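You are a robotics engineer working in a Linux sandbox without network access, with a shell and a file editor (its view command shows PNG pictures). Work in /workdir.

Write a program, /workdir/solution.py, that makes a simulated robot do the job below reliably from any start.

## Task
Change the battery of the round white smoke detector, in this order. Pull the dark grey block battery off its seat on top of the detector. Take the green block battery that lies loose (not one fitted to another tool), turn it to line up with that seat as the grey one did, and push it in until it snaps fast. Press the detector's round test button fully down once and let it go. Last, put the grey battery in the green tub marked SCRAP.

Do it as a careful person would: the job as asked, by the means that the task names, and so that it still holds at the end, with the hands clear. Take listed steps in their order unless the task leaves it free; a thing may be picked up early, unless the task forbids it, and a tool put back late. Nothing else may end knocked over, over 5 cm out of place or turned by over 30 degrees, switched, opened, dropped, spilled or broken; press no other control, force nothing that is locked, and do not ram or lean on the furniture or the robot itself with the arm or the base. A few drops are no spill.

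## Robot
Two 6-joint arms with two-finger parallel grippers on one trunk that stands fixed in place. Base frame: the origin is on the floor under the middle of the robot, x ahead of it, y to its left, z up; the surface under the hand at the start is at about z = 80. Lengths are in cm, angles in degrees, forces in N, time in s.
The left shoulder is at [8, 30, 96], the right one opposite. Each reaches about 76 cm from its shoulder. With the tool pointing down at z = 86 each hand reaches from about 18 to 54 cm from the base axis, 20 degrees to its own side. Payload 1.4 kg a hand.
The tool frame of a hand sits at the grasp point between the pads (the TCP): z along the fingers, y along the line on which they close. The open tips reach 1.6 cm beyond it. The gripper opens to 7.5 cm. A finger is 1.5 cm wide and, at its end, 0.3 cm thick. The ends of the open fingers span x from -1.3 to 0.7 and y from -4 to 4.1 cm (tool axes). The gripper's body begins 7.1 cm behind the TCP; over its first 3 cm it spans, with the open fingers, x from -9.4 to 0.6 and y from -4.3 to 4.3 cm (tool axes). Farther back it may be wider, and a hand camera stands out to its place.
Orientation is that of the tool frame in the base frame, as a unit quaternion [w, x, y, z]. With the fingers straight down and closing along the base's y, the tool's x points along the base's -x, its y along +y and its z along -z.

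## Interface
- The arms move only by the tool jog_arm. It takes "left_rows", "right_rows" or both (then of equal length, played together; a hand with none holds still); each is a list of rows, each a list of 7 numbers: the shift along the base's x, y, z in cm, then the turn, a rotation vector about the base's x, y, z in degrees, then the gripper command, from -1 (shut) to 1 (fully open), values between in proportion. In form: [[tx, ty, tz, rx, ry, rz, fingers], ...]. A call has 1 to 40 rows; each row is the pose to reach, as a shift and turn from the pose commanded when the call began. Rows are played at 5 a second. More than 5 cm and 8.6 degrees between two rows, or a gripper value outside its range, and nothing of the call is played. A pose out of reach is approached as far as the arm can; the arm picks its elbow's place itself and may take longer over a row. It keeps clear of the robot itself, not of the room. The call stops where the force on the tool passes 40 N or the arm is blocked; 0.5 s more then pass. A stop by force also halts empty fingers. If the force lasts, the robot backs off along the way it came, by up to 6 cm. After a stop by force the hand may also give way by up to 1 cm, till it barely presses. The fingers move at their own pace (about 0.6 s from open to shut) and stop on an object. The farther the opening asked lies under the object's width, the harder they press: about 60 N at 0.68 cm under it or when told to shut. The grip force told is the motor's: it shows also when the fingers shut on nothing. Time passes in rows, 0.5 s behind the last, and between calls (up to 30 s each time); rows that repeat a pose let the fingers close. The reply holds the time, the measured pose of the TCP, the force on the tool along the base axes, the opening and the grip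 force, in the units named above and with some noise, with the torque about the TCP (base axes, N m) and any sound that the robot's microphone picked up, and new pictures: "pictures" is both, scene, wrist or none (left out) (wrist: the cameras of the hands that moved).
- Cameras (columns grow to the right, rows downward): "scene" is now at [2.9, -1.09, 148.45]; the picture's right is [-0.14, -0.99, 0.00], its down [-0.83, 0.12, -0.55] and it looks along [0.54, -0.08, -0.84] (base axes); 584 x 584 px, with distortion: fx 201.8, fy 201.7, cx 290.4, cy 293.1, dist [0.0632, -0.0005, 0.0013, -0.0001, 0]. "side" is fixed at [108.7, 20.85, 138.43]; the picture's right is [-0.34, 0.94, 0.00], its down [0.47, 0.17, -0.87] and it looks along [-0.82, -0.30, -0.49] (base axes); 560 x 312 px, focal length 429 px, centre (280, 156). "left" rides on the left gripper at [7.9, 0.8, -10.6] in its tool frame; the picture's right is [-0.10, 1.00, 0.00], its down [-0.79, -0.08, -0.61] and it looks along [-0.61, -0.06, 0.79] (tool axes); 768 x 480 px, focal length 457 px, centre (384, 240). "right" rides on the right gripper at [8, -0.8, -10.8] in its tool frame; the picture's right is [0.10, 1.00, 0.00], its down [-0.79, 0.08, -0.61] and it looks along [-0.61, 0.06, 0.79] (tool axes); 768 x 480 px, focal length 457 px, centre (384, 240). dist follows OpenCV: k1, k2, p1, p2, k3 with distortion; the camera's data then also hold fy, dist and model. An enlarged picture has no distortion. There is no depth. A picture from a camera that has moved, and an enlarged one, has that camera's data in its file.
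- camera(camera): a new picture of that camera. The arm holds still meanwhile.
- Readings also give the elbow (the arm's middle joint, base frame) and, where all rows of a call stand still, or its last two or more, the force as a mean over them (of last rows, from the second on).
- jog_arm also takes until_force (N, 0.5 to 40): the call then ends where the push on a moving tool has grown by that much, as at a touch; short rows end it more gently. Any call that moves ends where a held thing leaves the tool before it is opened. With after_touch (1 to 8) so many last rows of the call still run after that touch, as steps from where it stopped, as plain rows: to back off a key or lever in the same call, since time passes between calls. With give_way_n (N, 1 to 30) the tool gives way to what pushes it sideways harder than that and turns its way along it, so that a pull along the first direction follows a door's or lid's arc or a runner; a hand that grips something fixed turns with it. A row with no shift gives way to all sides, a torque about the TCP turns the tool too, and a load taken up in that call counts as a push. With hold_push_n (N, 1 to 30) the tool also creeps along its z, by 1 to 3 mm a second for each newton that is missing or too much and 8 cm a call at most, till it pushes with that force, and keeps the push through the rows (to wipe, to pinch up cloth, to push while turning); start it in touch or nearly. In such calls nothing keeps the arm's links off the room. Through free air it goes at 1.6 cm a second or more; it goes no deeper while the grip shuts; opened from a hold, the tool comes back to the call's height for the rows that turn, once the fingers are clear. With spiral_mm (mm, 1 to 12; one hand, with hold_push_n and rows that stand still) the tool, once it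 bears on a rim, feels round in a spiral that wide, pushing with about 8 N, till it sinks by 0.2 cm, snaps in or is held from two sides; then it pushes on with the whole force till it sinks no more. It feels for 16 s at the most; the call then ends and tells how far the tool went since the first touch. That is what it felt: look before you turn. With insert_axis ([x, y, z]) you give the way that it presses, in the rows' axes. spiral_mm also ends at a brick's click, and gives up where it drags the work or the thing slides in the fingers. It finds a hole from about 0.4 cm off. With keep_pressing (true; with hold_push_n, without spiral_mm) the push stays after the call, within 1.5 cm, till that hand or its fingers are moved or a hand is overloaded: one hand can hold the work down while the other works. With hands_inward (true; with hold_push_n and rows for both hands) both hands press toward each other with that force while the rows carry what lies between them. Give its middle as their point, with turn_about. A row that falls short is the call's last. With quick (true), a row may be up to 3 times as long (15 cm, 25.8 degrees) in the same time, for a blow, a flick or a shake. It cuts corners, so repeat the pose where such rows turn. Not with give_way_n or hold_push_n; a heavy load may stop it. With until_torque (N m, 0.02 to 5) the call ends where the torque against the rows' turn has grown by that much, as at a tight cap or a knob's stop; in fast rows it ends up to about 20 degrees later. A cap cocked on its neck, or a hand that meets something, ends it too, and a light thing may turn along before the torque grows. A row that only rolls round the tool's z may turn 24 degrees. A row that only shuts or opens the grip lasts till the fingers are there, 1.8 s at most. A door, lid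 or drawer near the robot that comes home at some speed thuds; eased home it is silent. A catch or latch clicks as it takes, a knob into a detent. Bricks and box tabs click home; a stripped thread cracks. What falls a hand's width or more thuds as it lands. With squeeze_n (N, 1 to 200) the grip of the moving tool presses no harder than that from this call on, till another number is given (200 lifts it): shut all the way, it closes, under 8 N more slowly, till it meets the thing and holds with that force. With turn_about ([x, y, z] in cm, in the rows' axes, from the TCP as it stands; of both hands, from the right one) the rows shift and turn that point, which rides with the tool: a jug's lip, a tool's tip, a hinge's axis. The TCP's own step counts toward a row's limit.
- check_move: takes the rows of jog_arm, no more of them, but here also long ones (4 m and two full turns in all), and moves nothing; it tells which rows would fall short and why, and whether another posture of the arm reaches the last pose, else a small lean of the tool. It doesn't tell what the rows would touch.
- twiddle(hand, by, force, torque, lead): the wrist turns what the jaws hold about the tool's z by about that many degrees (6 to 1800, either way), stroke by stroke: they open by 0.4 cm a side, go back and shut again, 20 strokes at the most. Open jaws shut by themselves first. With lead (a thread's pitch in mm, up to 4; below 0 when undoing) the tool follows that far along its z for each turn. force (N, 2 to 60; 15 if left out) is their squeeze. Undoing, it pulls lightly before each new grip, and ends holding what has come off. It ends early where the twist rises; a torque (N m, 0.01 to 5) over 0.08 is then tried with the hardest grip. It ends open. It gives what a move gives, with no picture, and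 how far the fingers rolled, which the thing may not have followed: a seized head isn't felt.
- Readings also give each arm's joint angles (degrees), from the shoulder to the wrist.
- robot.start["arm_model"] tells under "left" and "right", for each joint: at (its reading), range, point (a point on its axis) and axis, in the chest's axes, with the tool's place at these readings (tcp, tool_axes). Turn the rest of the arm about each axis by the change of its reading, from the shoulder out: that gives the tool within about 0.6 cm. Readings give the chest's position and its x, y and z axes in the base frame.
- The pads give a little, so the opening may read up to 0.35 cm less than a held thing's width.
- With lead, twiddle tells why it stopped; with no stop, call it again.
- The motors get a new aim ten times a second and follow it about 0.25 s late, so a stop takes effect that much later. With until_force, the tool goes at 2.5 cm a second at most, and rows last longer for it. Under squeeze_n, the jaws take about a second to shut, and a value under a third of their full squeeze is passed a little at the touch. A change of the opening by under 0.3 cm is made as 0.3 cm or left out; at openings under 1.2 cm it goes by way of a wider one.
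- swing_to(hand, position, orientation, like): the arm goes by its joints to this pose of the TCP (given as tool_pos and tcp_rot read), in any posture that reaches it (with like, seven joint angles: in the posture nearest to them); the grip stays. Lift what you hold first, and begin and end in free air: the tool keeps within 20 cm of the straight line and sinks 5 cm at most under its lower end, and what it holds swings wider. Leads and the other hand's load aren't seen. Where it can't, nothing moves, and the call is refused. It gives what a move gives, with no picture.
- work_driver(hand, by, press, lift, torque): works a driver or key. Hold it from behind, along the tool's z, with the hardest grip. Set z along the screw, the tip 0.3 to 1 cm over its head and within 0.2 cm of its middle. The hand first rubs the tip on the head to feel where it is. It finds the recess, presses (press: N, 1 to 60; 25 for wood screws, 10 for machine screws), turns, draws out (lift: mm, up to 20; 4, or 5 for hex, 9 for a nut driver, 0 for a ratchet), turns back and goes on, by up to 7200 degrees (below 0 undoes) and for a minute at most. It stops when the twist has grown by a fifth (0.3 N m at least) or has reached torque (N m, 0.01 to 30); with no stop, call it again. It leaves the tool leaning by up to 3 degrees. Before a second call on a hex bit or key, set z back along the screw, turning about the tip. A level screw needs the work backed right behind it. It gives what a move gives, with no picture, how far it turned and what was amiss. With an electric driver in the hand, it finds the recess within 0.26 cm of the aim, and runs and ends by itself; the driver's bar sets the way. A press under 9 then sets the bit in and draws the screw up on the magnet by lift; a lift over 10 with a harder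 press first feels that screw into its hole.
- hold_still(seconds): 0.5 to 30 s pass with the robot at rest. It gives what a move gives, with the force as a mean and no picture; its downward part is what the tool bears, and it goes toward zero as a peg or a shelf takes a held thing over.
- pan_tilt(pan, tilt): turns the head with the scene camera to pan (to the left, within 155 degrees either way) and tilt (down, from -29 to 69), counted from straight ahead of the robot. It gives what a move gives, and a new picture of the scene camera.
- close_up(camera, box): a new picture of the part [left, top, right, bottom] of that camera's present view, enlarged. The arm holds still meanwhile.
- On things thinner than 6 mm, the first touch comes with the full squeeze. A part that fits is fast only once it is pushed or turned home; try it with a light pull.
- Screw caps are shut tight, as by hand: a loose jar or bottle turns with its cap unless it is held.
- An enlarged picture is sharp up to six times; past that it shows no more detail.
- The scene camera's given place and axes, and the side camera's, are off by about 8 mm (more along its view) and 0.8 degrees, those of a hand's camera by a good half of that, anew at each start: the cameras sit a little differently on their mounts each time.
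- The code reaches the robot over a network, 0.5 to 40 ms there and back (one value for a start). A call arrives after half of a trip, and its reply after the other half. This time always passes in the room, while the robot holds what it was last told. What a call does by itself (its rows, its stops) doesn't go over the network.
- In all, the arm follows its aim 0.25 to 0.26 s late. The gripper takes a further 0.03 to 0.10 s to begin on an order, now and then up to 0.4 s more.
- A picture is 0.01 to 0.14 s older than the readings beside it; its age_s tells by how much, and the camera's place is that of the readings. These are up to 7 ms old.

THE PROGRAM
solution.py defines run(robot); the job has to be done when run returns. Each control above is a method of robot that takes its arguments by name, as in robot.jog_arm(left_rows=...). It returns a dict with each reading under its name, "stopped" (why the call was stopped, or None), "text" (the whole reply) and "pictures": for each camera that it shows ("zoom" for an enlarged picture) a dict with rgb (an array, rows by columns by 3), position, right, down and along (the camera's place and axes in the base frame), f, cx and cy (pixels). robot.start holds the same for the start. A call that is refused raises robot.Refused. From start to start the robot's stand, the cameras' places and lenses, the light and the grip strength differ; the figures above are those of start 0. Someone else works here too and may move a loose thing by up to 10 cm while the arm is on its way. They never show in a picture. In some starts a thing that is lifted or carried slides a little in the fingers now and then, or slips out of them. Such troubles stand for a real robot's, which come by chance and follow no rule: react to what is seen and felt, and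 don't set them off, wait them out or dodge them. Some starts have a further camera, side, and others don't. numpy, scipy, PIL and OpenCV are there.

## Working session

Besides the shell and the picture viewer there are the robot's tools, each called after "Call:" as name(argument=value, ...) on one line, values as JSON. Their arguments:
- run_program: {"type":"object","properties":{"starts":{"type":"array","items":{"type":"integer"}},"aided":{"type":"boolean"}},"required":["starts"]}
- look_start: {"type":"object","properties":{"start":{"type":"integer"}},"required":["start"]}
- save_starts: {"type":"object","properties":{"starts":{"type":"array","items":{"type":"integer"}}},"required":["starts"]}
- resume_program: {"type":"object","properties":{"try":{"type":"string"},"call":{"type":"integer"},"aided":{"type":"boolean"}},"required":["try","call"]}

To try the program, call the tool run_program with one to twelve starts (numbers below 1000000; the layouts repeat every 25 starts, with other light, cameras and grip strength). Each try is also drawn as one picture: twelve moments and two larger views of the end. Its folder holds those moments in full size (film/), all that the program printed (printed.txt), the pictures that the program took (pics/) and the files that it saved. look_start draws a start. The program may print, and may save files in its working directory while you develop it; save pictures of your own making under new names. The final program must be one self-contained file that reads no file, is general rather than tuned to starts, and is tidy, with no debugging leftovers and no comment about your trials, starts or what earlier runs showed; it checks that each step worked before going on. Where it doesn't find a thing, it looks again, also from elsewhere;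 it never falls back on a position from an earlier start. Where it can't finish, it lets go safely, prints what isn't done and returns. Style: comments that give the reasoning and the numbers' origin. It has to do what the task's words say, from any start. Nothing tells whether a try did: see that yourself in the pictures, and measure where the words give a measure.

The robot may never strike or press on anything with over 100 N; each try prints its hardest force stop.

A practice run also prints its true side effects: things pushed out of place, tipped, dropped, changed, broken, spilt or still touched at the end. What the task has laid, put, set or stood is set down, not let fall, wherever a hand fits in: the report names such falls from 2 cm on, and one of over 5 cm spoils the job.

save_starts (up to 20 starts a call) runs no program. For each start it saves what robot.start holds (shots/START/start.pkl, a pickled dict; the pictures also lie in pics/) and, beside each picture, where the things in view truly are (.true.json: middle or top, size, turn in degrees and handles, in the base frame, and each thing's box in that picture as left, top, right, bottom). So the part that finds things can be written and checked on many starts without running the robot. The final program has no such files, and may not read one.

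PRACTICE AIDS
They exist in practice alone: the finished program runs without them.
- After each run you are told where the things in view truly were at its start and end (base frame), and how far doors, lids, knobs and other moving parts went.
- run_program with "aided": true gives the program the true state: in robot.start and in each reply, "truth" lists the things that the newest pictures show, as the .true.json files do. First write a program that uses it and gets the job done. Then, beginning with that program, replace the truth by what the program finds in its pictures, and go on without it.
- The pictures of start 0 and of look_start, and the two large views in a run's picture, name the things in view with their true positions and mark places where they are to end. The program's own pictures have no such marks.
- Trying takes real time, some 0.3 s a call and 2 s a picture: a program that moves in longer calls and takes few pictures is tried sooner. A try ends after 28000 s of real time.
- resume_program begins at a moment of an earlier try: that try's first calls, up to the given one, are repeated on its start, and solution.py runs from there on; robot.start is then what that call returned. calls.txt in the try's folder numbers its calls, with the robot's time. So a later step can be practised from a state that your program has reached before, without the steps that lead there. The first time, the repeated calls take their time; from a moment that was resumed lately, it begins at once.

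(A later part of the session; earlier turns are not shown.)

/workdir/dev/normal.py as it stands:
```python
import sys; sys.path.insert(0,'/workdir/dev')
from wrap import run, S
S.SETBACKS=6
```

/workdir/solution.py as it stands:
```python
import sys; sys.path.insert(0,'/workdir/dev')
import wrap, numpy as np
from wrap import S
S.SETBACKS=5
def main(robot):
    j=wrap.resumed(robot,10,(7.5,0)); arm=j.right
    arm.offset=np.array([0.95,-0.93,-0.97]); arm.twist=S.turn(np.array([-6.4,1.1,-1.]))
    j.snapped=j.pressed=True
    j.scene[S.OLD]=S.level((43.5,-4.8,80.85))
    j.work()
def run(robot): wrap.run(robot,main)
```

View /workdir/runs/058_start10/film.png

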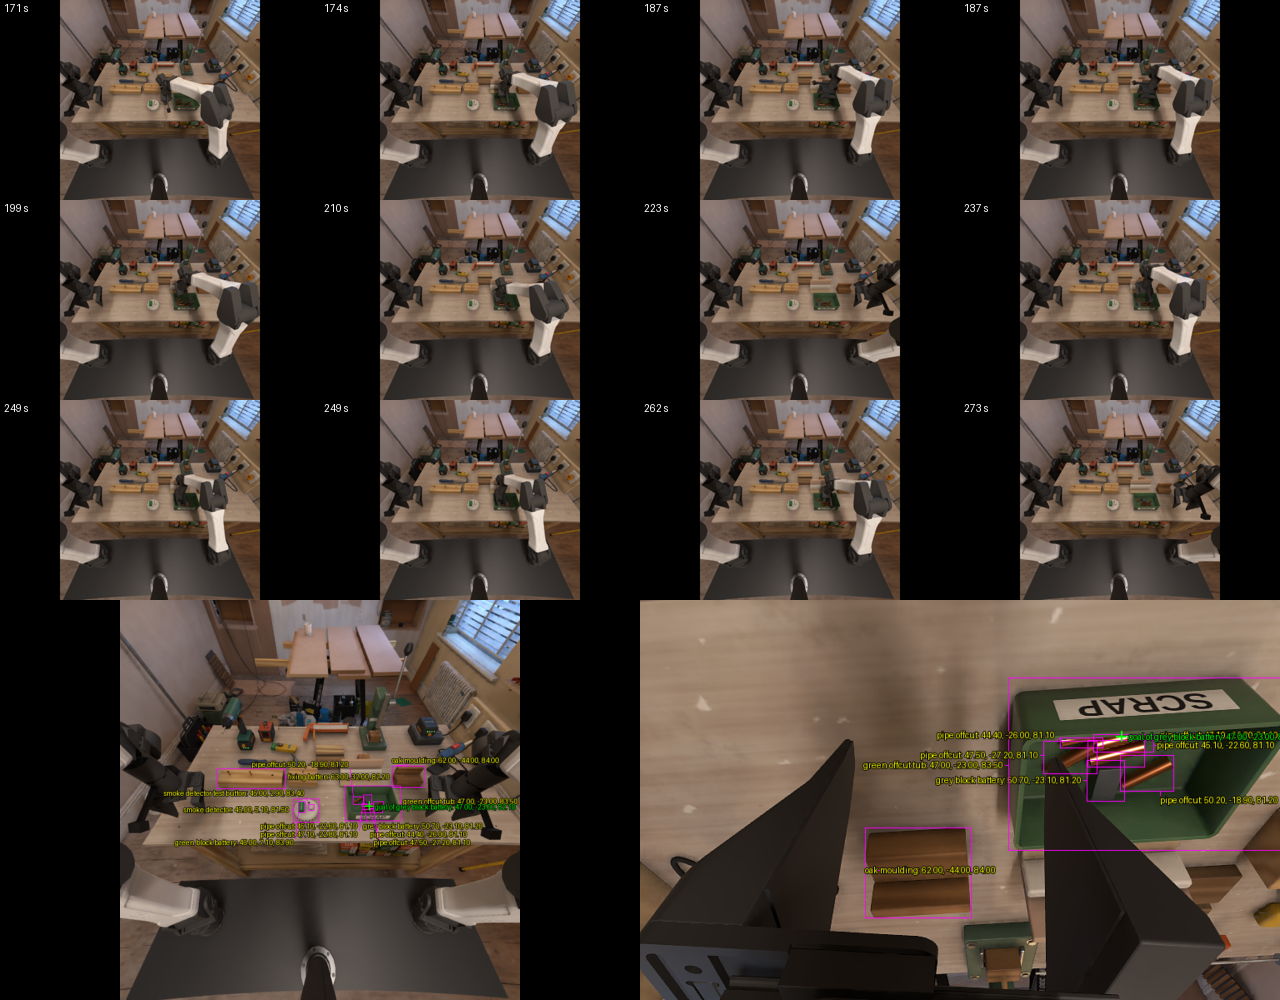

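```bash
cd /workdir; cp dev/sol.py dev/sol_v5.py; cp dev/normal.py solution.py
```

```text
(no output)
```

Call:
run_program(starts=[58,59,60,61,62,63,64,65,66,67,68,69], aided=true)

```text
start 58: the program ran to its end; ended at 171 s after 133 calls; force stops 0; side effects: none; picture: runs/059_start58/film.png
truly, at the start (base frame, cm): smoke detector middle [50.0, 10.0, 81.5], turned 0.0 degrees; smoke detector test button middle [50.0, 7.8, 83.4], slid to -0.0 (shut 0.0, open 0.4); grey block battery middle [50.0, 12.0, 83.9], turned 0.0 degrees; green offcut tub middle [52.0, -18.0, 83.5], turned -90.0 degrees; pipe offcut middle [49.2, -21.0, 81.1], turned -81.0 degrees; green block battery middle [50.0, 23.0, 80.8], turned 0.0 degrees; pipe offcut middle [52.2, -20.9, 81.1], turned -63.0 degrees; pipe offcut middle [49.2, -14.0, 81.1], turned -90.0 degrees; pipe offcut middle [52.2, -13.9, 81.1], turned -72.0 degrees; pipe offcut middle [55.2, -13.9, 81.1], turned -54.0 degrees; sunk screw head middle [68.0, 27.0, 84.4], turned to -0.0 degrees (shut 0.0, open 360.0); oak moulding middle [67.0, -39.0, 84.0], turned -90.0 degrees; fixing batten middle [68.0, 37.0, 82.2], turned -90.0 degrees; skirting sample middle [67.5, -16.0, 85.9], turned -90.0 degrees; stud offcut middle [68.0, 12.0, 83.1], turned -90.0 degrees; claw hammer middle [80.8, 31.3, 81.6], turned -90.0 degrees
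truly, at the end (base frame, cm): smoke detector middle [50.2, 10.0, 81.5], turned 0.0 degrees; smoke detector test button middle [50.2, 7.8, 83.4], slid to -0.0 (shut 0.0, open 0.4); grey block battery middle [55.3, -18.0, 81.2], turned -1.0 degrees; green offcut tub middle [52.1, -17.8, 83.5], turned -90.0 degrees; pipe offcut middle [49.3, -20.8, 81.2], turned -81.0 degrees; pipe offcut middle [52.2, -20.7, 81.2], turned -63.0 degrees; pipe offcut middle [49.2, -13.9, 81.2], turned -90.0 degrees; green block battery middle [50.2, 12.0, 83.9], turned -1.0 degrees; pipe offcut middle [52.2, -13.8, 81.2], turned -72.0 degrees; oak moulding middle [67.0, -39.0, 84.0], turned -90.0 degrees; fixing batten middle [68.0, 37.0, 82.2], turned -90.0 degrees; pipe offcut middle [55.6, -12.9, 81.2], turned -51.0 degrees; sunk screw head middle [68.0, 27.0, 84.4], turned to -0.0 degrees (shut 0.0, open 360.0); glue gun trigger middle [74.1, -55.4, 88.5], slid to -0.0 (shut 0.0, open 1.2)
truly, parts that move: smoke detector test button slides from 0 (shut) to 4 (open) mm: -0 at the start, -0 to 4 on the way, -0 at the end; sunk screw head turns from 0 (shut) to 360 (open) degrees: -0 at the start, -0 to -0 on the way, -0 at the end; glue gun switch turns from -8 (shut) to 8 (open) degrees: -8 at the start, -8 to -8 on the way, -8 at the end; middle screw head turns from 0 (shut) to 360 (open) degrees: -0 at the start, -0 to -0 on the way, -0 at the end; left screw head turns from 0 (shut) to 360 (open) degrees: -0 at the start, -0 to -0 on the way, -0 at the end; middle screw slides from 0 (shut) to 22 (open) mm: -0 at the start, -0 to -0 on the way, -0 at the end; proud nail slides from 0 (shut) to 16 (open) mm: 0 at the start, 0 to 0 on the way, 0 at the end; left screw slides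 from 0 (shut) to 22 (open) mm: -0 at the start, -0 to -0 on the way, -0 at the end
done: pull off the grey battery
done: snap in the green battery
done: press the test button
done: put the grey battery in the tub

start 59: the program ran to its end; ended at 167 s after 123 calls; force stops 0; side effects: none; picture: runs/059_start59/film.png
truly, at the start (base frame, cm): smoke detector middle [50.0, 0.0, 81.5], turned 0.0 degrees; smoke detector test button middle [50.0, -2.2, 83.4], slid to -0.0 (shut 0.0, open 0.4); grey block battery middle [50.0, 2.0, 83.9], turned 0.0 degrees; green offcut tub middle [52.0, -28.0, 83.5], turned -90.0 degrees; pipe offcut middle [49.2, -31.0, 81.1], turned -81.0 degrees; pipe offcut middle [49.2, -24.0, 81.1], turned -90.0 degrees; pipe offcut middle [52.2, -30.9, 81.1], turned -63.0 degrees; pipe offcut middle [52.2, -23.9, 81.1], turned -72.0 degrees; pipe offcut middle [55.2, -23.9, 81.1], turned -54.0 degrees; green block battery middle [50.0, 13.0, 80.8], turned 0.0 degrees; fixing batten middle [68.0, 27.0, 82.2], turned -90.0 degrees; skirting sample middle [67.5, -26.0, 85.9], turned -90.0 degrees; oak moulding middle [67.0, -49.0, 84.0], turned -90.0 degrees; proud nail middle [68.0, 2.0, 87.3], slid to 0.0 (shut 0.0, open 1.6); stud offcut middle [68.0, 2.0, 83.1], turned -90.0 degrees; fluted dowel middle [81.0, -30.0, 85.2], slid to 0.0 (shut 0.0, open 2.5)
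truly, at the end (base frame, cm): smoke detector middle [49.8, 0.0, 81.5], turned 3.0 degrees; smoke detector test button middle [49.9, -2.2, 83.4], slid to -0.0 (shut 0.0, open 0.4); grey block battery middle [55.2, -28.1, 81.2], turned 0.0 degrees; green offcut tub middle [52.0, -28.0, 83.5], turned -90.0 degrees; pipe offcut middle [49.2, -31.0, 81.2], turned -81.0 degrees; pipe offcut middle [52.2, -30.9, 81.1], turned -63.0 degrees; pipe offcut middle [49.2, -24.0, 81.2], turned -90.0 degrees; pipe offcut middle [52.2, -23.9, 81.2], turned -72.0 degrees; pipe offcut middle [55.2, -23.4, 81.1], turned -52.0 degrees; oak moulding middle [67.0, -49.0, 84.0], turned -90.0 degrees; skirting sample middle [67.5, -26.0, 85.9], turned -90.0 degrees; fixing batten middle [68.0, 27.0, 82.2], turned -90.0 degrees; sunk screw head middle [68.0, 17.0, 84.4], turned to -0.0 degrees (shut 0.0, open 360.0)
truly, parts that move: smoke detector test button slides from 0 (shut) to 4 (open) mm: -0 at the start, -0 to 4 on the way, -0 at the end; proud nail slides from 0 (shut) to 16 (open) mm: 0 at the start, 0 to 0 on the way, 0 at the end; fluted dowel slides from 0 (shut) to 25 (open) mm: 0 at the start, 0 to 0 on the way, 0 at the end; left screw head turns from 0 (shut) to 360 (open) degrees: -0 at the start, -0 to -0 on the way, -0 at the end; middle screw head turns from 0 (shut) to 360 (open) degrees: -0 at the start, -0 to -0 on the way, -0 at the end; sunk screw head turns from 0 (shut) to 360 (open) degrees: -0 at the start, -0 to -0 on the way, -0 at the end; middle screw slides from 0 (shut) to 22 (open) mm: -0 at the start, -0 to -0 on the way, -0 at the end; left screw slides from 0 (shut) to 22 (open) mm: -0 at the start, -0 to -0 on the way, -0 at the end
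done: pull off the grey battery
done: snap in the green battery
done: press the test button
done: put the grey battery in the tub

start 60: the program ran to its end; ended at 149 s after 117 calls; force stops 0; side effects: none; picture: runs/059_start60/film.png
truly, at the start (base frame, cm): smoke detector middle [45.0, 5.0, 81.5], turned 0.0 degrees; smoke detector test button middle [45.0, 2.8, 83.4], slid to -0.0 (shut 0.0, open 0.4); grey block battery middle [45.0, 7.0, 83.9], turned 0.0 degrees; green offcut tub middle [47.0, -23.0, 83.5], turned -90.0 degrees; green block battery middle [45.0, 18.0, 80.8], turned 0.0 degrees; pipe offcut middle [44.2, -26.0, 81.1], turned -81.0 degrees; pipe offcut middle [47.2, -25.9, 81.1], turned -63.0 degrees; pipe offcut middle [44.2, -19.0, 81.1], turned -90.0 degrees; pipe offcut middle [47.2, -18.9, 81.1], turned -72.0 degrees; pipe offcut middle [50.2, -18.9, 81.1], turned -54.0 degrees; fixing batten middle [63.0, 32.0, 82.2], turned -90.0 degrees; stud offcut middle [63.0, 7.0, 83.1], turned -90.0 degrees; skirting sample middle [62.5, -21.0, 85.9], turned -90.0 degrees; oak moulding middle [62.0, -44.0, 84.0], turned -90.0 degrees; claw hammer middle [75.8, 26.3, 81.6], turned -90.0 degrees; drill driver chuck middle [78.7, 41.0, 100.7], turned to -0.0 degrees (shut 0.0, open 360.0)
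truly, at the end (base frame, cm): smoke detector middle [45.0, 5.0, 81.5], turned 1.0 degrees; smoke detector test button middle [45.0, 2.8, 83.4], slid to -0.0 (shut 0.0, open 0.4); grey block battery middle [50.2, -23.5, 81.2], turned 0.0 degrees; green offcut tub middle [47.0, -23.0, 83.5], turned -90.0 degrees; pipe offcut middle [44.2, -26.0, 81.1], turned -81.0 degrees; pipe offcut middle [47.2, -25.9, 81.1], turned -63.0 degrees; pipe offcut middle [44.2, -19.0, 81.1], turned -90.0 degrees; pipe offcut middle [47.2, -18.9, 81.1], turned -72.0 degrees; pipe offcut middle [50.4, -18.5, 81.2], turned -53.0 degrees; oak moulding middle [62.0, -44.0, 84.0], turned -90.0 degrees; fixing batten middle [63.0, 32.0, 82.2], turned -90.0 degrees; sunk screw head middle [63.0, 22.0, 84.4], turned to -0.0 degrees (shut 0.0, open 360.0); green block battery middle [45.0, 7.0, 83.9], turned 0.0 degrees; skirting sample middle [62.5, -21.0, 85.9], turned -90.0 degrees
truly, parts that move: smoke detector test button slides from 0 (shut) to 4 (open) mm: -0 at the start, -0 to 4 on the way, -0 at the end; drill driver chuck turns from 0 (shut) to 360 (open) degrees: -0 at the start, -0 to -0 on the way, -0 at the end; glue gun trigger slides from 0 (shut) to 12 (open) mm: -0 at the start, -0 to -0 on the way, -0 at the end; glue gun switch turns from -8 (shut) to 8 (open) degrees: -8 at the start, -8 to -8 on the way, -8 at the end; left screw head turns from 0 (shut) to 360 (open) degrees: -0 at the start, -0 to -0 on the way, -0 at the end; middle screw head turns from 0 (shut) to 360 (open) degrees: -0 at the start, -0 to -0 on the way, -0 at the end; sunk screw head turns from 0 (shut) to 360 (open) degrees: -0 at the start, -0 to -0 on the way, -0 at the end; middle screw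 slides from 0 (shut) to 22 (open) mm: -0 at the start, -0 to -0 on the way, -0 at the end
done: pull off the grey battery
done: snap in the green battery
done: press the test button
done: put the grey battery in the tub

start 61: the program ran to its end; ended at 217 s after 168 calls; force stops 0; side effects: none; picture: runs/059_start61/film.png
truly, at the start (base frame, cm): smoke detector middle [50.0, 5.0, 81.5], turned 0.0 degrees; smoke detector test button middle [50.0, 2.8, 83.4], slid to -0.0 (shut 0.0, open 0.4); grey block battery middle [50.0, 7.0, 83.9], turned 0.0 degrees; green offcut tub middle [52.0, -23.0, 83.5], turned -90.0 degrees; pipe offcut middle [49.2, -26.0, 81.1], turned -81.0 degrees; pipe offcut middle [52.2, -25.9, 81.1], turned -63.0 degrees; pipe offcut middle [49.2, -19.0, 81.1], turned -90.0 degrees; green block battery middle [50.0, 18.0, 80.8], turned 0.0 degrees; pipe offcut middle [52.2, -18.9, 81.1], turned -72.0 degrees; pipe offcut middle [55.2, -18.9, 81.1], turned -54.0 degrees; fixing batten middle [68.0, 32.0, 82.2], turned -90.0 degrees; skirting sample middle [67.5, -21.0, 85.9], turned -90.0 degrees; oak moulding middle [67.0, -44.0, 84.0], turned -90.0 degrees; stud offcut middle [68.0, 7.0, 83.1], turned -90.0 degrees; claw hammer middle [80.8, 26.3, 81.6], turned -90.0 degrees; dowel joint block middle [81.0, -25.0, 82.0], turned -90.0 degrees
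truly, at the end (base frame, cm): smoke detector middle [49.9, 5.2, 81.5], turned 0.0 degrees; smoke detector test button middle [50.0, 3.0, 83.4], slid to -0.0 (shut 0.0, open 0.4); grey block battery middle [54.9, -23.5, 81.2], turned 0.0 degrees; green offcut tub middle [52.0, -23.0, 83.5], turned -90.0 degrees; pipe offcut middle [49.2, -26.0, 81.1], turned -81.0 degrees; pipe offcut middle [52.2, -25.9, 81.1], turned -63.0 degrees; pipe offcut middle [49.2, -19.0, 81.1], turned -90.0 degrees; pipe offcut middle [52.2, -18.9, 81.1], turned -72.0 degrees; pipe offcut middle [55.2, -18.8, 81.1], turned -53.0 degrees; green block battery middle [49.9, 7.2, 83.9], turned 0.0 degrees; oak moulding middle [67.0, -44.0, 84.0], turned -90.0 degrees; fixing batten middle [68.0, 32.0, 82.2], turned -90.0 degrees; sunk screw head middle [68.0, 22.0, 84.4], turned to -0.0 degrees (shut 0.0, open 360.0); skirting sample middle [67.5, -21.0, 85.9], turned -90.0 degrees
truly, parts that move: smoke detector test button slides from 0 (shut) to 4 (open) mm: -0 at the start, -0 to 4 on the way, -0 at the end; left screw head turns from 0 (shut) to 360 (open) degrees: -0 at the start, -0 to -0 on the way, -0 at the end; middle screw head turns from 0 (shut) to 360 (open) degrees: -0 at the start, -0 to -0 on the way, -0 at the end; sunk screw head turns from 0 (shut) to 360 (open) degrees: -0 at the start, -0 to -0 on the way, -0 at the end; left screw slides from 0 (shut) to 22 (open) mm: -0 at the start, -0 to -0 on the way, -0 at the end; middle screw slides from 0 (shut) to 22 (open) mm: -0 at the start, -0 to -0 on the way, -0 at the end; proud nail slides from 0 (shut) to 16 (open) mm: 0 at the start, 0 to 0 on the way, 0 at the end
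setback: the grey battery slipped out of the left hand
done: pull off the grey battery
setback: the green battery slipped out of the left hand
setback: the green battery slipped out of the left hand
done: snap in the green battery
done: press the test button
done: put the grey battery in the tub

start 62: the program ran to its end; ended at 193 s after 153 calls; force stops 0; side effects: none; picture: runs/059_start62/film.png
truly, at the start (base frame, cm): smoke detector middle [50.0, 10.0, 81.5], turned 0.0 degrees; smoke detector test button middle [50.0, 7.8, 83.4], slid to -0.0 (shut 0.0, open 0.4); grey block battery middle [50.0, 12.0, 83.9], turned 0.0 degrees; green offcut tub middle [52.0, -18.0, 83.5], turned -90.0 degrees; pipe offcut middle [49.2, -21.0, 81.1], turned -81.0 degrees; green block battery middle [50.0, 23.0, 80.8], turned 0.0 degrees; pipe offcut middle [52.2, -20.9, 81.1], turned -63.0 degrees; pipe offcut middle [49.2, -14.0, 81.1], turned -90.0 degrees; pipe offcut middle [52.2, -13.9, 81.1], turned -72.0 degrees; pipe offcut middle [55.2, -13.9, 81.1], turned -54.0 degrees; middle screw head middle [68.0, 37.0, 86.6], turned to -0.0 degrees (shut 0.0, open 360.0); oak moulding middle [67.0, -39.0, 84.0], turned -90.0 degrees; fixing batten middle [68.0, 37.0, 82.2], turned -90.0 degrees; skirting sample middle [67.5, -16.0, 85.9], turned -90.0 degrees; proud nail middle [68.0, 12.0, 87.3], slid to 0.0 (shut 0.0, open 1.6); stud offcut middle [68.0, 12.0, 83.1], turned -90.0 degrees
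truly, at the end (base frame, cm): smoke detector middle [50.2, 10.2, 81.5], turned -2.0 degrees; smoke detector test button middle [50.1, 8.0, 83.4], slid to -0.0 (shut 0.0, open 0.4); grey block battery middle [55.2, -18.2, 81.2], turned -2.0 degrees; green offcut tub middle [52.0, -18.0, 83.5], turned -90.0 degrees; pipe offcut middle [49.2, -21.0, 81.2], turned -81.0 degrees; pipe offcut middle [52.2, -20.9, 81.2], turned -63.0 degrees; pipe offcut middle [49.2, -14.0, 81.2], turned -90.0 degrees; pipe offcut middle [52.2, -13.9, 81.2], turned -72.0 degrees; middle screw head middle [68.0, 37.0, 86.6], turned to -0.0 degrees (shut 0.0, open 360.0); green block battery middle [50.2, 12.2, 83.9], turned -1.0 degrees; oak moulding middle [67.0, -39.0, 84.0], turned -90.0 degrees; fixing batten middle [68.0, 37.0, 82.2], turned -90.0 degrees; pipe offcut middle [55.6, -12.8, 81.2], turned -51.0 degrees; sunk screw head middle [68.0, 27.0, 84.4], turned to -0.0 degrees (shut 0.0, open 360.0)
truly, parts that move: smoke detector test button slides from 0 (shut) to 4 (open) mm: -0 at the start, -0 to 4 on the way, -0 at the end; middle screw head turns from 0 (shut) to 360 (open) degrees: -0 at the start, -0 to -0 on the way, -0 at the end; proud nail slides from 0 (shut) to 16 (open) mm: 0 at the start, 0 to 0 on the way, 0 at the end; glue gun switch turns from -8 (shut) to 8 (open) degrees: -8 at the start, -8 to -8 on the way, -8 at the end; left screw head turns from 0 (shut) to 360 (open) degrees: -0 at the start, -0 to -0 on the way, -0 at the end; sunk screw head turns from 0 (shut) to 360 (open) degrees: -0 at the start, -0 to -0 on the way, -0 at the end; middle screw slides from 0 (shut) to 22 (open) mm: -0 at the start, -0 to -0 on the way, -0 at the end; left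 screw slides from 0 (shut) to 22 (open) mm: -0 at the start, -0 to -0 on the way, -0 at the end
done: pull off the grey battery
done: snap in the green battery
done: press the test button
done: put the grey battery in the tub

start 63: the program ran to its end; ended at 182 s after 131 calls; force stops 0; side effects: none; picture: runs/059_start63/film.png
truly, at the start (base frame, cm): smoke detector middle [50.0, 0.0, 81.5], turned 0.0 degrees; smoke detector test button middle [50.0, -2.2, 83.4], slid to -0.0 (shut 0.0, open 0.4); grey block battery middle [50.0, 2.0, 83.9], turned 0.0 degrees; green offcut tub middle [52.0, -28.0, 83.5], turned -90.0 degrees; pipe offcut middle [49.2, -31.0, 81.1], turned -81.0 degrees; pipe offcut middle [49.2, -24.0, 81.1], turned -90.0 degrees; pipe offcut middle [52.2, -30.9, 81.1], turned -63.0 degrees; pipe offcut middle [52.2, -23.9, 81.1], turned -72.0 degrees; pipe offcut middle [55.2, -23.9, 81.1], turned -54.0 degrees; green block battery middle [50.0, 13.0, 80.8], turned 0.0 degrees; fixing batten middle [68.0, 27.0, 82.2], turned -90.0 degrees; skirting sample middle [67.5, -26.0, 85.9], turned -90.0 degrees; oak moulding middle [67.0, -49.0, 84.0], turned -90.0 degrees; stud offcut middle [68.0, 2.0, 83.1], turned -90.0 degrees; fluted dowel middle [81.0, -30.0, 85.2], slid to 0.0 (shut 0.0, open 2.5); claw hammer middle [80.8, 21.3, 81.6], turned -90.0 degrees
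truly, at the end (base frame, cm): smoke detector middle [50.1, 0.1, 81.5], turned 1.0 degrees; smoke detector test button middle [50.1, -2.1, 83.4], slid to -0.0 (shut 0.0, open 0.4); grey block battery middle [55.3, -28.4, 81.2], turned 0.0 degrees; green offcut tub middle [52.0, -28.0, 83.5], turned -90.0 degrees; pipe offcut middle [49.2, -31.0, 81.2], turned -81.0 degrees; pipe offcut middle [52.2, -30.9, 81.2], turned -63.0 degrees; pipe offcut middle [49.2, -24.0, 81.2], turned -90.0 degrees; pipe offcut middle [52.2, -23.9, 81.2], turned -72.0 degrees; pipe offcut middle [54.8, -23.7, 81.1], turned -52.0 degrees; oak moulding middle [67.0, -49.0, 84.0], turned -90.0 degrees; fixing batten middle [68.0, 27.0, 82.2], turned -90.0 degrees; skirting sample middle [67.5, -26.0, 85.9], turned -90.0 degrees; green block battery middle [50.1, 2.1, 83.9], turned 1.0 degrees; sunk screw head middle [68.0, 17.0, 84.4], turned to -0.0 degrees (shut 0.0, open 360.0)
truly, parts that move: smoke detector test button slides from 0 (shut) to 4 (open) mm: -0 at the start, -0 to 4 on the way, -0 at the end; fluted dowel slides from 0 (shut) to 25 (open) mm: 0 at the start, 0 to 0 on the way, 0 at the end; left screw head turns from 0 (shut) to 360 (open) degrees: -0 at the start, -0 to -0 on the way, -0 at the end; middle screw head turns from 0 (shut) to 360 (open) degrees: -0 at the start, -0 to -0 on the way, -0 at the end; sunk screw head turns from 0 (shut) to 360 (open) degrees: -0 at the start, -0 to -0 on the way, -0 at the end; middle screw slides from 0 (shut) to 22 (open) mm: -0 at the start, -0 to -0 on the way, -0 at the end; proud nail slides from 0 (shut) to 16 (open) mm: 0 at the start, 0 to 0 on the way, 0 at the end; left screw slides from 0 (shut) to 22 (open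) mm: -0 at the start, -0 to -0 on the way, -0 at the end
done: pull off the grey battery
done: snap in the green battery
done: press the test button
done: put the grey battery in the tub

start 64: the program ran to its end; ended at 182 s after 141 calls; force stops 0; side effects: none; picture: runs/059_start64/film.png
truly, at the start (base frame, cm): smoke detector middle [45.0, 5.0, 81.5], turned 0.0 degrees; smoke detector test button middle [45.0, 2.8, 83.4], slid to -0.0 (shut 0.0, open 0.4); grey block battery middle [45.0, 7.0, 83.9], turned 0.0 degrees; green offcut tub middle [47.0, -23.0, 83.5], turned -90.0 degrees; green block battery middle [45.0, 18.0, 80.8], turned 0.0 degrees; pipe offcut middle [44.2, -26.0, 81.1], turned -81.0 degrees; pipe offcut middle [47.2, -25.9, 81.1], turned -63.0 degrees; pipe offcut middle [44.2, -19.0, 81.1], turned -90.0 degrees; pipe offcut middle [47.2, -18.9, 81.1], turned -72.0 degrees; pipe offcut middle [50.2, -18.9, 81.1], turned -54.0 degrees; fixing batten middle [63.0, 32.0, 82.2], turned -90.0 degrees; sunk screw head middle [63.0, 22.0, 84.4], turned to -0.0 degrees (shut 0.0, open 360.0); proud nail middle [63.0, 7.0, 87.3], slid to 0.0 (shut 0.0, open 1.6); stud offcut middle [63.0, 7.0, 83.1], turned -90.0 degrees; skirting sample middle [62.5, -21.0, 85.9], turned -90.0 degrees; oak moulding middle [62.0, -44.0, 84.0], turned -90.0 degrees
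truly, at the end (base frame, cm): smoke detector middle [45.1, 5.3, 81.5], turned 1.0 degrees; smoke detector test button middle [45.1, 3.1, 83.4], slid to -0.0 (shut 0.0, open 0.4); grey block battery middle [50.5, -24.1, 81.2], turned -91.0 degrees; green offcut tub middle [47.0, -23.0, 83.5], turned -90.0 degrees; pipe offcut middle [44.2, -26.0, 81.2], turned -81.0 degrees; pipe offcut middle [47.2, -25.9, 81.1], turned -63.0 degrees; pipe offcut middle [44.2, -19.0, 81.2], turned -90.0 degrees; oak moulding middle [62.0, -44.0, 84.0], turned -90.0 degrees; pipe offcut middle [47.2, -18.9, 81.2], turned -72.0 degrees; pipe offcut middle [50.3, -18.6, 81.1], turned -51.0 degrees; fixing batten middle [63.0, 32.0, 82.2], turned -90.0 degrees; sunk screw head middle [63.0, 22.0, 84.4], turned to -0.0 degrees (shut 0.0, open 360.0); green block battery middle [45.0, 7.3, 83.9], turned 0.0 degrees; skirting sample middle [62.5, -21.0, 85.9], turned -90.0 degrees; glue gun trigger middle [69.1, -60.4, 88.5], slid to -0.0 (shut 0.0, open 1.2); glue gun switch middle [70.0, -62.0, 94.9], turned to -8.0 degrees (shut -8.0, open 8.0)
truly, parts that move: smoke detector test button slides from 0 (shut) to 4 (open) mm: -0 at the start, -0 to 4 on the way, -0 at the end; sunk screw head turns from 0 (shut) to 360 (open) degrees: -0 at the start, -0 to -0 on the way, -0 at the end; proud nail slides from 0 (shut) to 16 (open) mm: 0 at the start, 0 to 0 on the way, 0 at the end; glue gun trigger slides from 0 (shut) to 12 (open) mm: -0 at the start, -0 to -0 on the way, -0 at the end; glue gun switch turns from -8 (shut) to 8 (open) degrees: -8 at the start, -8 to -8 on the way, -8 at the end; left screw head turns from 0 (shut) to 360 (open) degrees: -0 at the start, -0 to -0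 on the way, -0 at the end; middle screw head turns from 0 (shut) to 360 (open) degrees: -0 at the start, -0 to -0 on the way, -0 at the end; middle screw slides from 0 (shut) to 22 (open) mm: -0 at the start, -0 to -0 on the way, -0 at the end
done: pull off the grey battery
done: snap in the green battery
done: press the test button
done: put the grey battery in the tub

start 65: the program ran to its end; ended at 189 s after 142 calls; force stops 0; side effects: none; picture: runs/059_start65/film.png
truly, at the start (base frame, cm): smoke detector middle [50.0, 5.0, 81.5], turned 0.0 degrees; smoke detector test button middle [50.0, 2.8, 83.4], slid to -0.0 (shut 0.0, open 0.4); grey block battery middle [50.0, 7.0, 83.9], turned 0.0 degrees; green offcut tub middle [52.0, -23.0, 83.5], turned -90.0 degrees; pipe offcut middle [49.2, -26.0, 81.1], turned -81.0 degrees; pipe offcut middle [52.2, -25.9, 81.1], turned -63.0 degrees; pipe offcut middle [49.2, -19.0, 81.1], turned -90.0 degrees; green block battery middle [50.0, 18.0, 80.8], turned 0.0 degrees; pipe offcut middle [52.2, -18.9, 81.1], turned -72.0 degrees; pipe offcut middle [55.2, -18.9, 81.1], turned -54.0 degrees; fixing batten middle [68.0, 32.0, 82.2], turned -90.0 degrees; skirting sample middle [67.5, -21.0, 85.9], turned -90.0 degrees; oak moulding middle [67.0, -44.0, 84.0], turned -90.0 degrees; stud offcut middle [68.0, 7.0, 83.1], turned -90.0 degrees; claw hammer middle [80.8, 26.3, 81.6], turned -90.0 degrees; fluted dowel middle [81.0, -25.0, 85.2], slid to 0.0 (shut 0.0, open 2.5)
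truly, at the end (base frame, cm): smoke detector middle [49.8, 4.9, 81.5], turned 1.0 degrees; smoke detector test button middle [49.9, 2.7, 83.4], slid to -0.0 (shut 0.0, open 0.4); grey block battery middle [55.2, -23.4, 81.2], turned 0.0 degrees; green offcut tub middle [52.1, -23.0, 83.5], turned -91.0 degrees; pipe offcut middle [49.3, -26.0, 81.2], turned -81.0 degrees; pipe offcut middle [52.2, -25.9, 81.2], turned -64.0 degrees; pipe offcut middle [49.3, -19.0, 81.2], turned -90.0 degrees; pipe offcut middle [52.3, -19.0, 81.2], turned -72.0 degrees; pipe offcut middle [55.8, -18.1, 81.2], turned -52.0 degrees; oak moulding middle [67.0, -44.0, 84.0], turned -90.0 degrees; fixing batten middle [68.0, 32.0, 82.2], turned -90.0 degrees; green block battery middle [49.8, 6.9, 83.9], turned 1.0 degrees; sunk screw head middle [68.0, 22.0, 84.4], turned to -0.0 degrees (shut 0.0, open 360.0); skirting sample middle [67.5, -21.0, 85.9], turned -90.0 degrees
truly, parts that move: smoke detector test button slides from 0 (shut) to 4 (open) mm: -0 at the start, -0 to 4 on the way, -0 at the end; fluted dowel slides from 0 (shut) to 25 (open) mm: 0 at the start, 0 to 0 on the way, 0 at the end; left screw head turns from 0 (shut) to 360 (open) degrees: -0 at the start, -0 to -0 on the way, -0 at the end; middle screw head turns from 0 (shut) to 360 (open) degrees: -0 at the start, -0 to -0 on the way, -0 at the end; sunk screw head turns from 0 (shut) to 360 (open) degrees: -0 at the start, -0 to -0 on the way, -0 at the end; middle screw slides from 0 (shut) to 22 (open) mm: -0 at the start, -0 to -0 on the way, -0 at the end; proud nail slides from 0 (shut) to 16 (open) mm: 0 at the start, 0 to 0 on the way, 0 at the end; left screw slides from 0 (shut) to 22 (open)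 mm: -0 at the start, -0 to -0 on the way, -0 at the end
done: pull off the grey battery
done: snap in the green battery
done: press the test button
setback: the grey battery is not where it was
done: put the grey battery in the tub

start 66: the program ran to its end; ended at 167 s after 123 calls; force stops 0; side effects: none; picture: runs/059_start66/film.png
truly, at the start (base frame, cm): smoke detector middle [50.0, 10.0, 81.5], turned 0.0 degrees; smoke detector test button middle [50.0, 7.8, 83.4], slid to -0.0 (shut 0.0, open 0.4); grey block battery middle [50.0, 12.0, 83.9], turned 0.0 degrees; green offcut tub middle [52.0, -18.0, 83.5], turned -90.0 degrees; green block battery middle [50.0, 23.0, 80.8], turned 0.0 degrees; pipe offcut middle [49.2, -21.0, 81.1], turned -81.0 degrees; pipe offcut middle [52.2, -20.9, 81.1], turned -63.0 degrees; pipe offcut middle [49.2, -14.0, 81.1], turned -90.0 degrees; pipe offcut middle [52.2, -13.9, 81.1], turned -72.0 degrees; pipe offcut middle [55.2, -13.9, 81.1], turned -54.0 degrees; fixing batten middle [68.0, 37.0, 82.2], turned -90.0 degrees; oak moulding middle [67.0, -39.0, 84.0], turned -90.0 degrees; skirting sample middle [67.5, -16.0, 85.9], turned -90.0 degrees; stud offcut middle [68.0, 12.0, 83.1], turned -90.0 degrees; claw hammer middle [80.8, 31.3, 81.6], turned -90.0 degrees; dowel joint block middle [81.0, -20.0, 82.0], turned -90.0 degrees
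truly, at the end (base frame, cm): smoke detector middle [49.9, 10.3, 81.5], turned -1.0 degrees; smoke detector test button middle [49.9, 8.1, 83.4], slid to -0.0 (shut 0.0, open 0.4); grey block battery middle [55.4, -18.1, 81.2], turned 0.0 degrees; green offcut tub middle [52.0, -18.0, 83.5], turned -90.0 degrees; pipe offcut middle [49.2, -21.0, 81.2], turned -81.0 degrees; pipe offcut middle [52.2, -20.9, 81.1], turned -63.0 degrees; green block battery middle [49.9, 12.3, 83.9], turned -1.0 degrees; oak moulding middle [67.0, -39.0, 84.0], turned -90.0 degrees; pipe offcut middle [49.2, -14.0, 81.2], turned -90.0 degrees; pipe offcut middle [52.2, -13.9, 81.2], turned -72.0 degrees; fixing batten middle [68.0, 37.0, 82.2], turned -90.0 degrees; sunk screw head middle [68.0, 27.0, 84.4], turned to -0.0 degrees (shut 0.0, open 360.0); pipe offcut middle [55.2, -13.3, 81.1], turned -52.0 degrees; glue gun trigger middle [74.1, -55.4, 88.5], slid to -0.0 (shut 0.0, open 1.2); glue gun switch middle [75.0, -57.0, 94.9], turned to -8.0 degrees (shut -8.0, open 8.0); proud nail middle [68.0, 12.0, 87.3], slid to 0.0 (shut 0.0, open 1.6)
truly, parts that move: smoke detector test button slides from 0 (shut) to 4 (open) mm: -0 at the start, -0 to 4 on the way, -0 at the end; glue gun switch turns from -8 (shut) to 8 (open) degrees: -8 at the start, -8 to -8 on the way, -8 at the end; middle screw head turns from 0 (shut) to 360 (open) degrees: -0 at the start, -0 to -0 on the way, -0 at the end; left screw head turns from 0 (shut) to 360 (open) degrees: -0 at the start, -0 to -0 on the way, -0 at the end; sunk screw head turns from 0 (shut) to 360 (open) degrees: -0 at the start, -0 to -0 on the way, -0 at the end; middle screw slides from 0 (shut) to 22 (open) mm: -0 at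 the start, -0 to -0 on the way, -0 at the end; proud nail slides from 0 (shut) to 16 (open) mm: 0 at the start, 0 to 0 on the way, 0 at the end; left screw slides from 0 (shut) to 22 (open) mm: -0 at the start, -0 to -0 on the way, -0 at the end
done: pull off the grey battery
done: snap in the green battery
done: press the test button
done: put the grey battery in the tub

start 67: the program ran to its end; ended at 178 s after 129 calls; force stops 0; side effects: none; picture: runs/059_start67/film.png
truly, at the start (base frame, cm): smoke detector middle [50.0, 0.0, 81.5], turned 0.0 degrees; smoke detector test button middle [50.0, -2.2, 83.4], slid to -0.0 (shut 0.0, open 0.4); grey block battery middle [50.0, 2.0, 83.9], turned 0.0 degrees; green offcut tub middle [52.0, -28.0, 83.5], turned -90.0 degrees; pipe offcut middle [49.2, -31.0, 81.1], turned -81.0 degrees; pipe offcut middle [49.2, -24.0, 81.1], turned -90.0 degrees; pipe offcut middle [52.2, -30.9, 81.1], turned -63.0 degrees; pipe offcut middle [52.2, -23.9, 81.1], turned -72.0 degrees; pipe offcut middle [55.2, -23.9, 81.1], turned -54.0 degrees; green block battery middle [50.0, 13.0, 80.8], turned 0.0 degrees; middle screw head middle [68.0, 27.0, 86.6], turned to -0.0 degrees (shut 0.0, open 360.0); fixing batten middle [68.0, 27.0, 82.2], turned -90.0 degrees; skirting sample middle [67.5, -26.0, 85.9], turned -90.0 degrees; oak moulding middle [67.0, -49.0, 84.0], turned -90.0 degrees; proud nail middle [68.0, 2.0, 87.3], slid to 0.0 (shut 0.0, open 1.6); stud offcut middle [68.0, 2.0, 83.1], turned -90.0 degrees
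truly, at the end (base frame, cm): smoke detector middle [50.0, 0.0, 81.5], turned 1.0 degrees; smoke detector test button middle [50.0, -2.2, 83.4], slid to -0.0 (shut 0.0, open 0.4); grey block battery middle [55.1, -28.3, 81.2], turned -1.0 degrees; green offcut tub middle [52.0, -28.0, 83.5], turned -90.0 degrees; pipe offcut middle [49.2, -31.0, 81.2], turned -81.0 degrees; pipe offcut middle [52.2, -30.9, 81.2], turned -63.0 degrees; pipe offcut middle [49.2, -24.0, 81.2], turned -90.0 degrees; pipe offcut middle [52.2, -23.9, 81.2], turned -72.0 degrees; pipe offcut middle [56.0, -22.7, 81.2], turned -50.0 degrees; middle screw head middle [68.0, 27.0, 86.6], turned to -0.0 degrees (shut 0.0, open 360.0); oak moulding middle [67.0, -49.0, 84.0], turned -90.0 degrees; skirting sample middle [67.5, -26.0, 85.9], turned -90.0 degrees; fixing batten middle [68.0, 27.0, 82.2], turned -90.0 degrees
truly, parts that move: smoke detector test button slides from 0 (shut) to 4 (open) mm: -0 at the start, -0 to 4 on the way, -0 at the end; middle screw head turns from 0 (shut) to 360 (open) degrees: -0 at the start, -0 to -0 on the way, -0 at the end; proud nail slides from 0 (shut) to 16 (open) mm: 0 at the start, 0 to 0 on the way, 0 at the end; fluted dowel slides from 0 (shut) to 25 (open) mm: 0 at the start, 0 to 0 on the way, 0 at the end; left screw head turns from 0 (shut) to 360 (open) degrees: -0 at the start, -0 to -0 on the way, -0 at the end; sunk screw head turns from 0 (shut) to 360 (open) degrees: -0 at the start, -0 to -0 on the way, -0 at the end; middle screw slides from 0 (shut) to 22 (open) mm: -0 at the start, -0 to -0 on the way, -0 at the end; left screw slides from 0 (shut) to 22 (open) mm: -0 at the start, -0 to -0 on the way, -0 at the end
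done: pull off the grey battery
done: snap in the green battery
done: press the test button
done: put the grey battery in the tub

start 68: the program ran to its end; ended at 183 s after 145 calls; force stops 0; side effects: none; picture: runs/059_start68/film.png
truly, at the start (base frame, cm): smoke detector middle [45.0, 5.0, 81.5], turned 0.0 degrees; smoke detector test button middle [45.0, 2.8, 83.4], slid to -0.0 (shut 0.0, open 0.4); grey block battery middle [45.0, 7.0, 83.9], turned 0.0 degrees; green offcut tub middle [47.0, -23.0, 83.5], turned -90.0 degrees; green block battery middle [45.0, 18.0, 80.8], turned 0.0 degrees; pipe offcut middle [44.2, -26.0, 81.1], turned -81.0 degrees; pipe offcut middle [47.2, -25.9, 81.1], turned -63.0 degrees; pipe offcut middle [44.2, -19.0, 81.1], turned -90.0 degrees; pipe offcut middle [47.2, -18.9, 81.1], turned -72.0 degrees; pipe offcut middle [50.2, -18.9, 81.1], turned -54.0 degrees; fixing batten middle [63.0, 32.0, 82.2], turned -90.0 degrees; stud offcut middle [63.0, 7.0, 83.1], turned -90.0 degrees; skirting sample middle [62.5, -21.0, 85.9], turned -90.0 degrees; oak moulding middle [62.0, -44.0, 84.0], turned -90.0 degrees; claw hammer middle [75.8, 26.3, 81.6], turned -90.0 degrees; drill driver chuck middle [78.7, 41.0, 100.7], turned to -0.0 degrees (shut 0.0, open 360.0)
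truly, at the end (base frame, cm): smoke detector middle [45.0, 5.1, 81.5], turned -1.0 degrees; smoke detector test button middle [44.9, 2.9, 83.4], slid to -0.0 (shut 0.0, open 0.4); grey block battery middle [50.1, -23.4, 81.2], turned 0.0 degrees; green offcut tub middle [47.0, -23.0, 83.5], turned -90.0 degrees; pipe offcut middle [44.2, -26.0, 81.1], turned -81.0 degrees; pipe offcut middle [47.2, -25.9, 81.1], turned -63.0 degrees; pipe offcut middle [44.2, -19.0, 81.1], turned -90.0 degrees; pipe offcut middle [47.2, -18.9, 81.1], turned -72.0 degrees; pipe offcut middle [50.2, -18.8, 81.1], turned -52.0 degrees; oak moulding middle [62.0, -44.0, 84.0], turned -90.0 degrees; fixing batten middle [63.0, 32.0, 82.2], turned -90.0 degrees; skirting sample middle [62.5, -21.0, 85.9], turned -90.0 degrees; green block battery middle [45.0, 7.1, 83.9], turned -1.0 degrees; sunk screw head middle [63.0, 22.0, 84.4], turned to -0.0 degrees (shut 0.0, open 360.0)
truly, parts that move: smoke detector test button slides from 0 (shut) to 4 (open) mm: -0 at the start, -0 to 4 on the way, -0 at the end; drill driver chuck turns from 0 (shut) to 360 (open) degrees: -0 at the start, -0 to -0 on the way, -0 at the end; glue gun trigger slides from 0 (shut) to 12 (open) mm: -0 at the start, -0 to -0 on the way, -0 at the end; glue gun switch turns from -8 (shut) to 8 (open) degrees: -8 at the start, -8 to -8 on the way, -8 at the end; left screw head turns from 0 (shut) to 360 (open) degrees: -0 at the start, -0 to -0 on the way, -0 at the end; middle screw head turns from 0 (shut) to 360 (open) degrees: -0 at the start, -0 to -0 on the way, -0 at the end; sunk screw head turns from 0 (shut) to 360 (open) degrees: -0 at the start, -0 to -0 on the way, -0 at the end; middle screw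 slides from 0 (shut) to 22 (open) mm: -0 at the start, -0 to -0 on the way, -0 at the end
done: pull off the grey battery
done: snap in the green battery
done: press the test button
setback: the grey battery is not where it was
done: put the grey battery in the tub

start 69: the program ran to its end; ended at 167 s after 125 calls; force stops 0; side effects: none; picture: runs/059_start69/film.png
truly, at the start (base frame, cm): smoke detector middle [50.0, 5.0, 81.5], turned 0.0 degrees; smoke detector test button middle [50.0, 2.8, 83.4], slid to -0.0 (shut 0.0, open 0.4); grey block battery middle [50.0, 7.0, 83.9], turned 0.0 degrees; green offcut tub middle [52.0, -23.0, 83.5], turned -90.0 degrees; pipe offcut middle [49.2, -26.0, 81.1], turned -81.0 degrees; pipe offcut middle [52.2, -25.9, 81.1], turned -63.0 degrees; pipe offcut middle [49.2, -19.0, 81.1], turned -90.0 degrees; green block battery middle [50.0, 18.0, 80.8], turned 0.0 degrees; pipe offcut middle [52.2, -18.9, 81.1], turned -72.0 degrees; pipe offcut middle [55.2, -18.9, 81.1], turned -54.0 degrees; fixing batten middle [68.0, 32.0, 82.2], turned -90.0 degrees; skirting sample middle [67.5, -21.0, 85.9], turned -90.0 degrees; oak moulding middle [67.0, -44.0, 84.0], turned -90.0 degrees; stud offcut middle [68.0, 7.0, 83.1], turned -90.0 degrees; claw hammer middle [80.8, 26.3, 81.6], turned -90.0 degrees; fluted dowel middle [81.0, -25.0, 85.2], slid to 0.0 (shut 0.0, open 2.5)
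truly, at the end (base frame, cm): smoke detector middle [50.1, 5.0, 81.5], turned 0.0 degrees; smoke detector test button middle [50.0, 2.8, 83.4], slid to -0.0 (shut 0.0, open 0.4); grey block battery middle [55.6, -23.1, 81.2], turned 0.0 degrees; green offcut tub middle [52.0, -23.0, 83.5], turned -90.0 degrees; pipe offcut middle [49.2, -26.0, 81.2], turned -81.0 degrees; pipe offcut middle [52.2, -25.9, 81.2], turned -63.0 degrees; pipe offcut middle [49.2, -19.0, 81.2], turned -90.0 degrees; pipe offcut middle [52.2, -18.9, 81.2], turned -72.0 degrees; pipe offcut middle [55.6, -17.8, 81.2], turned -51.0 degrees; oak moulding middle [67.0, -44.0, 84.0], turned -90.0 degrees; green block battery middle [50.1, 7.0, 83.9], turned -1.0 degrees; fixing batten middle [68.0, 32.0, 82.2], turned -90.0 degrees; sunk screw head middle [68.0, 22.0, 84.4], turned to -0.0 degrees (shut 0.0, open 360.0); skirting sample middle [67.5, -21.0, 85.9], turned -90.0 degrees
truly, parts that move: smoke detector test button slides from 0 (shut) to 4 (open) mm: -0 at the start, -0 to 4 on the way, -0 at the end; fluted dowel slides from 0 (shut) to 25 (open) mm: 0 at the start, 0 to 0 on the way, 0 at the end; left screw head turns from 0 (shut) to 360 (open) degrees: -0 at the start, -0 to -0 on the way, -0 at the end; middle screw head turns from 0 (shut) to 360 (open) degrees: -0 at the start, -0 to -0 on the way, -0 at the end; sunk screw head turns from 0 (shut) to 360 (open) degrees: -0 at the start, -0 to -0 on the way, -0 at the end; middle screw slides from 0 (shut) to 22 (open) mm: -0 at the start, -0 to -0 on the way, -0 at the end; proud nail slides from 0 (shut) to 16 (open) mm: 0 at the start, 0 to 0 on the way, 0 at the end; left screw slides from 0 (shut) to 22 (open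) mm: -0 at the start, -0 to -0 on the way, -0 at the end
done: pull off the grey battery
done: snap in the green battery
done: press the test button
done: put the grey battery in the tub
```

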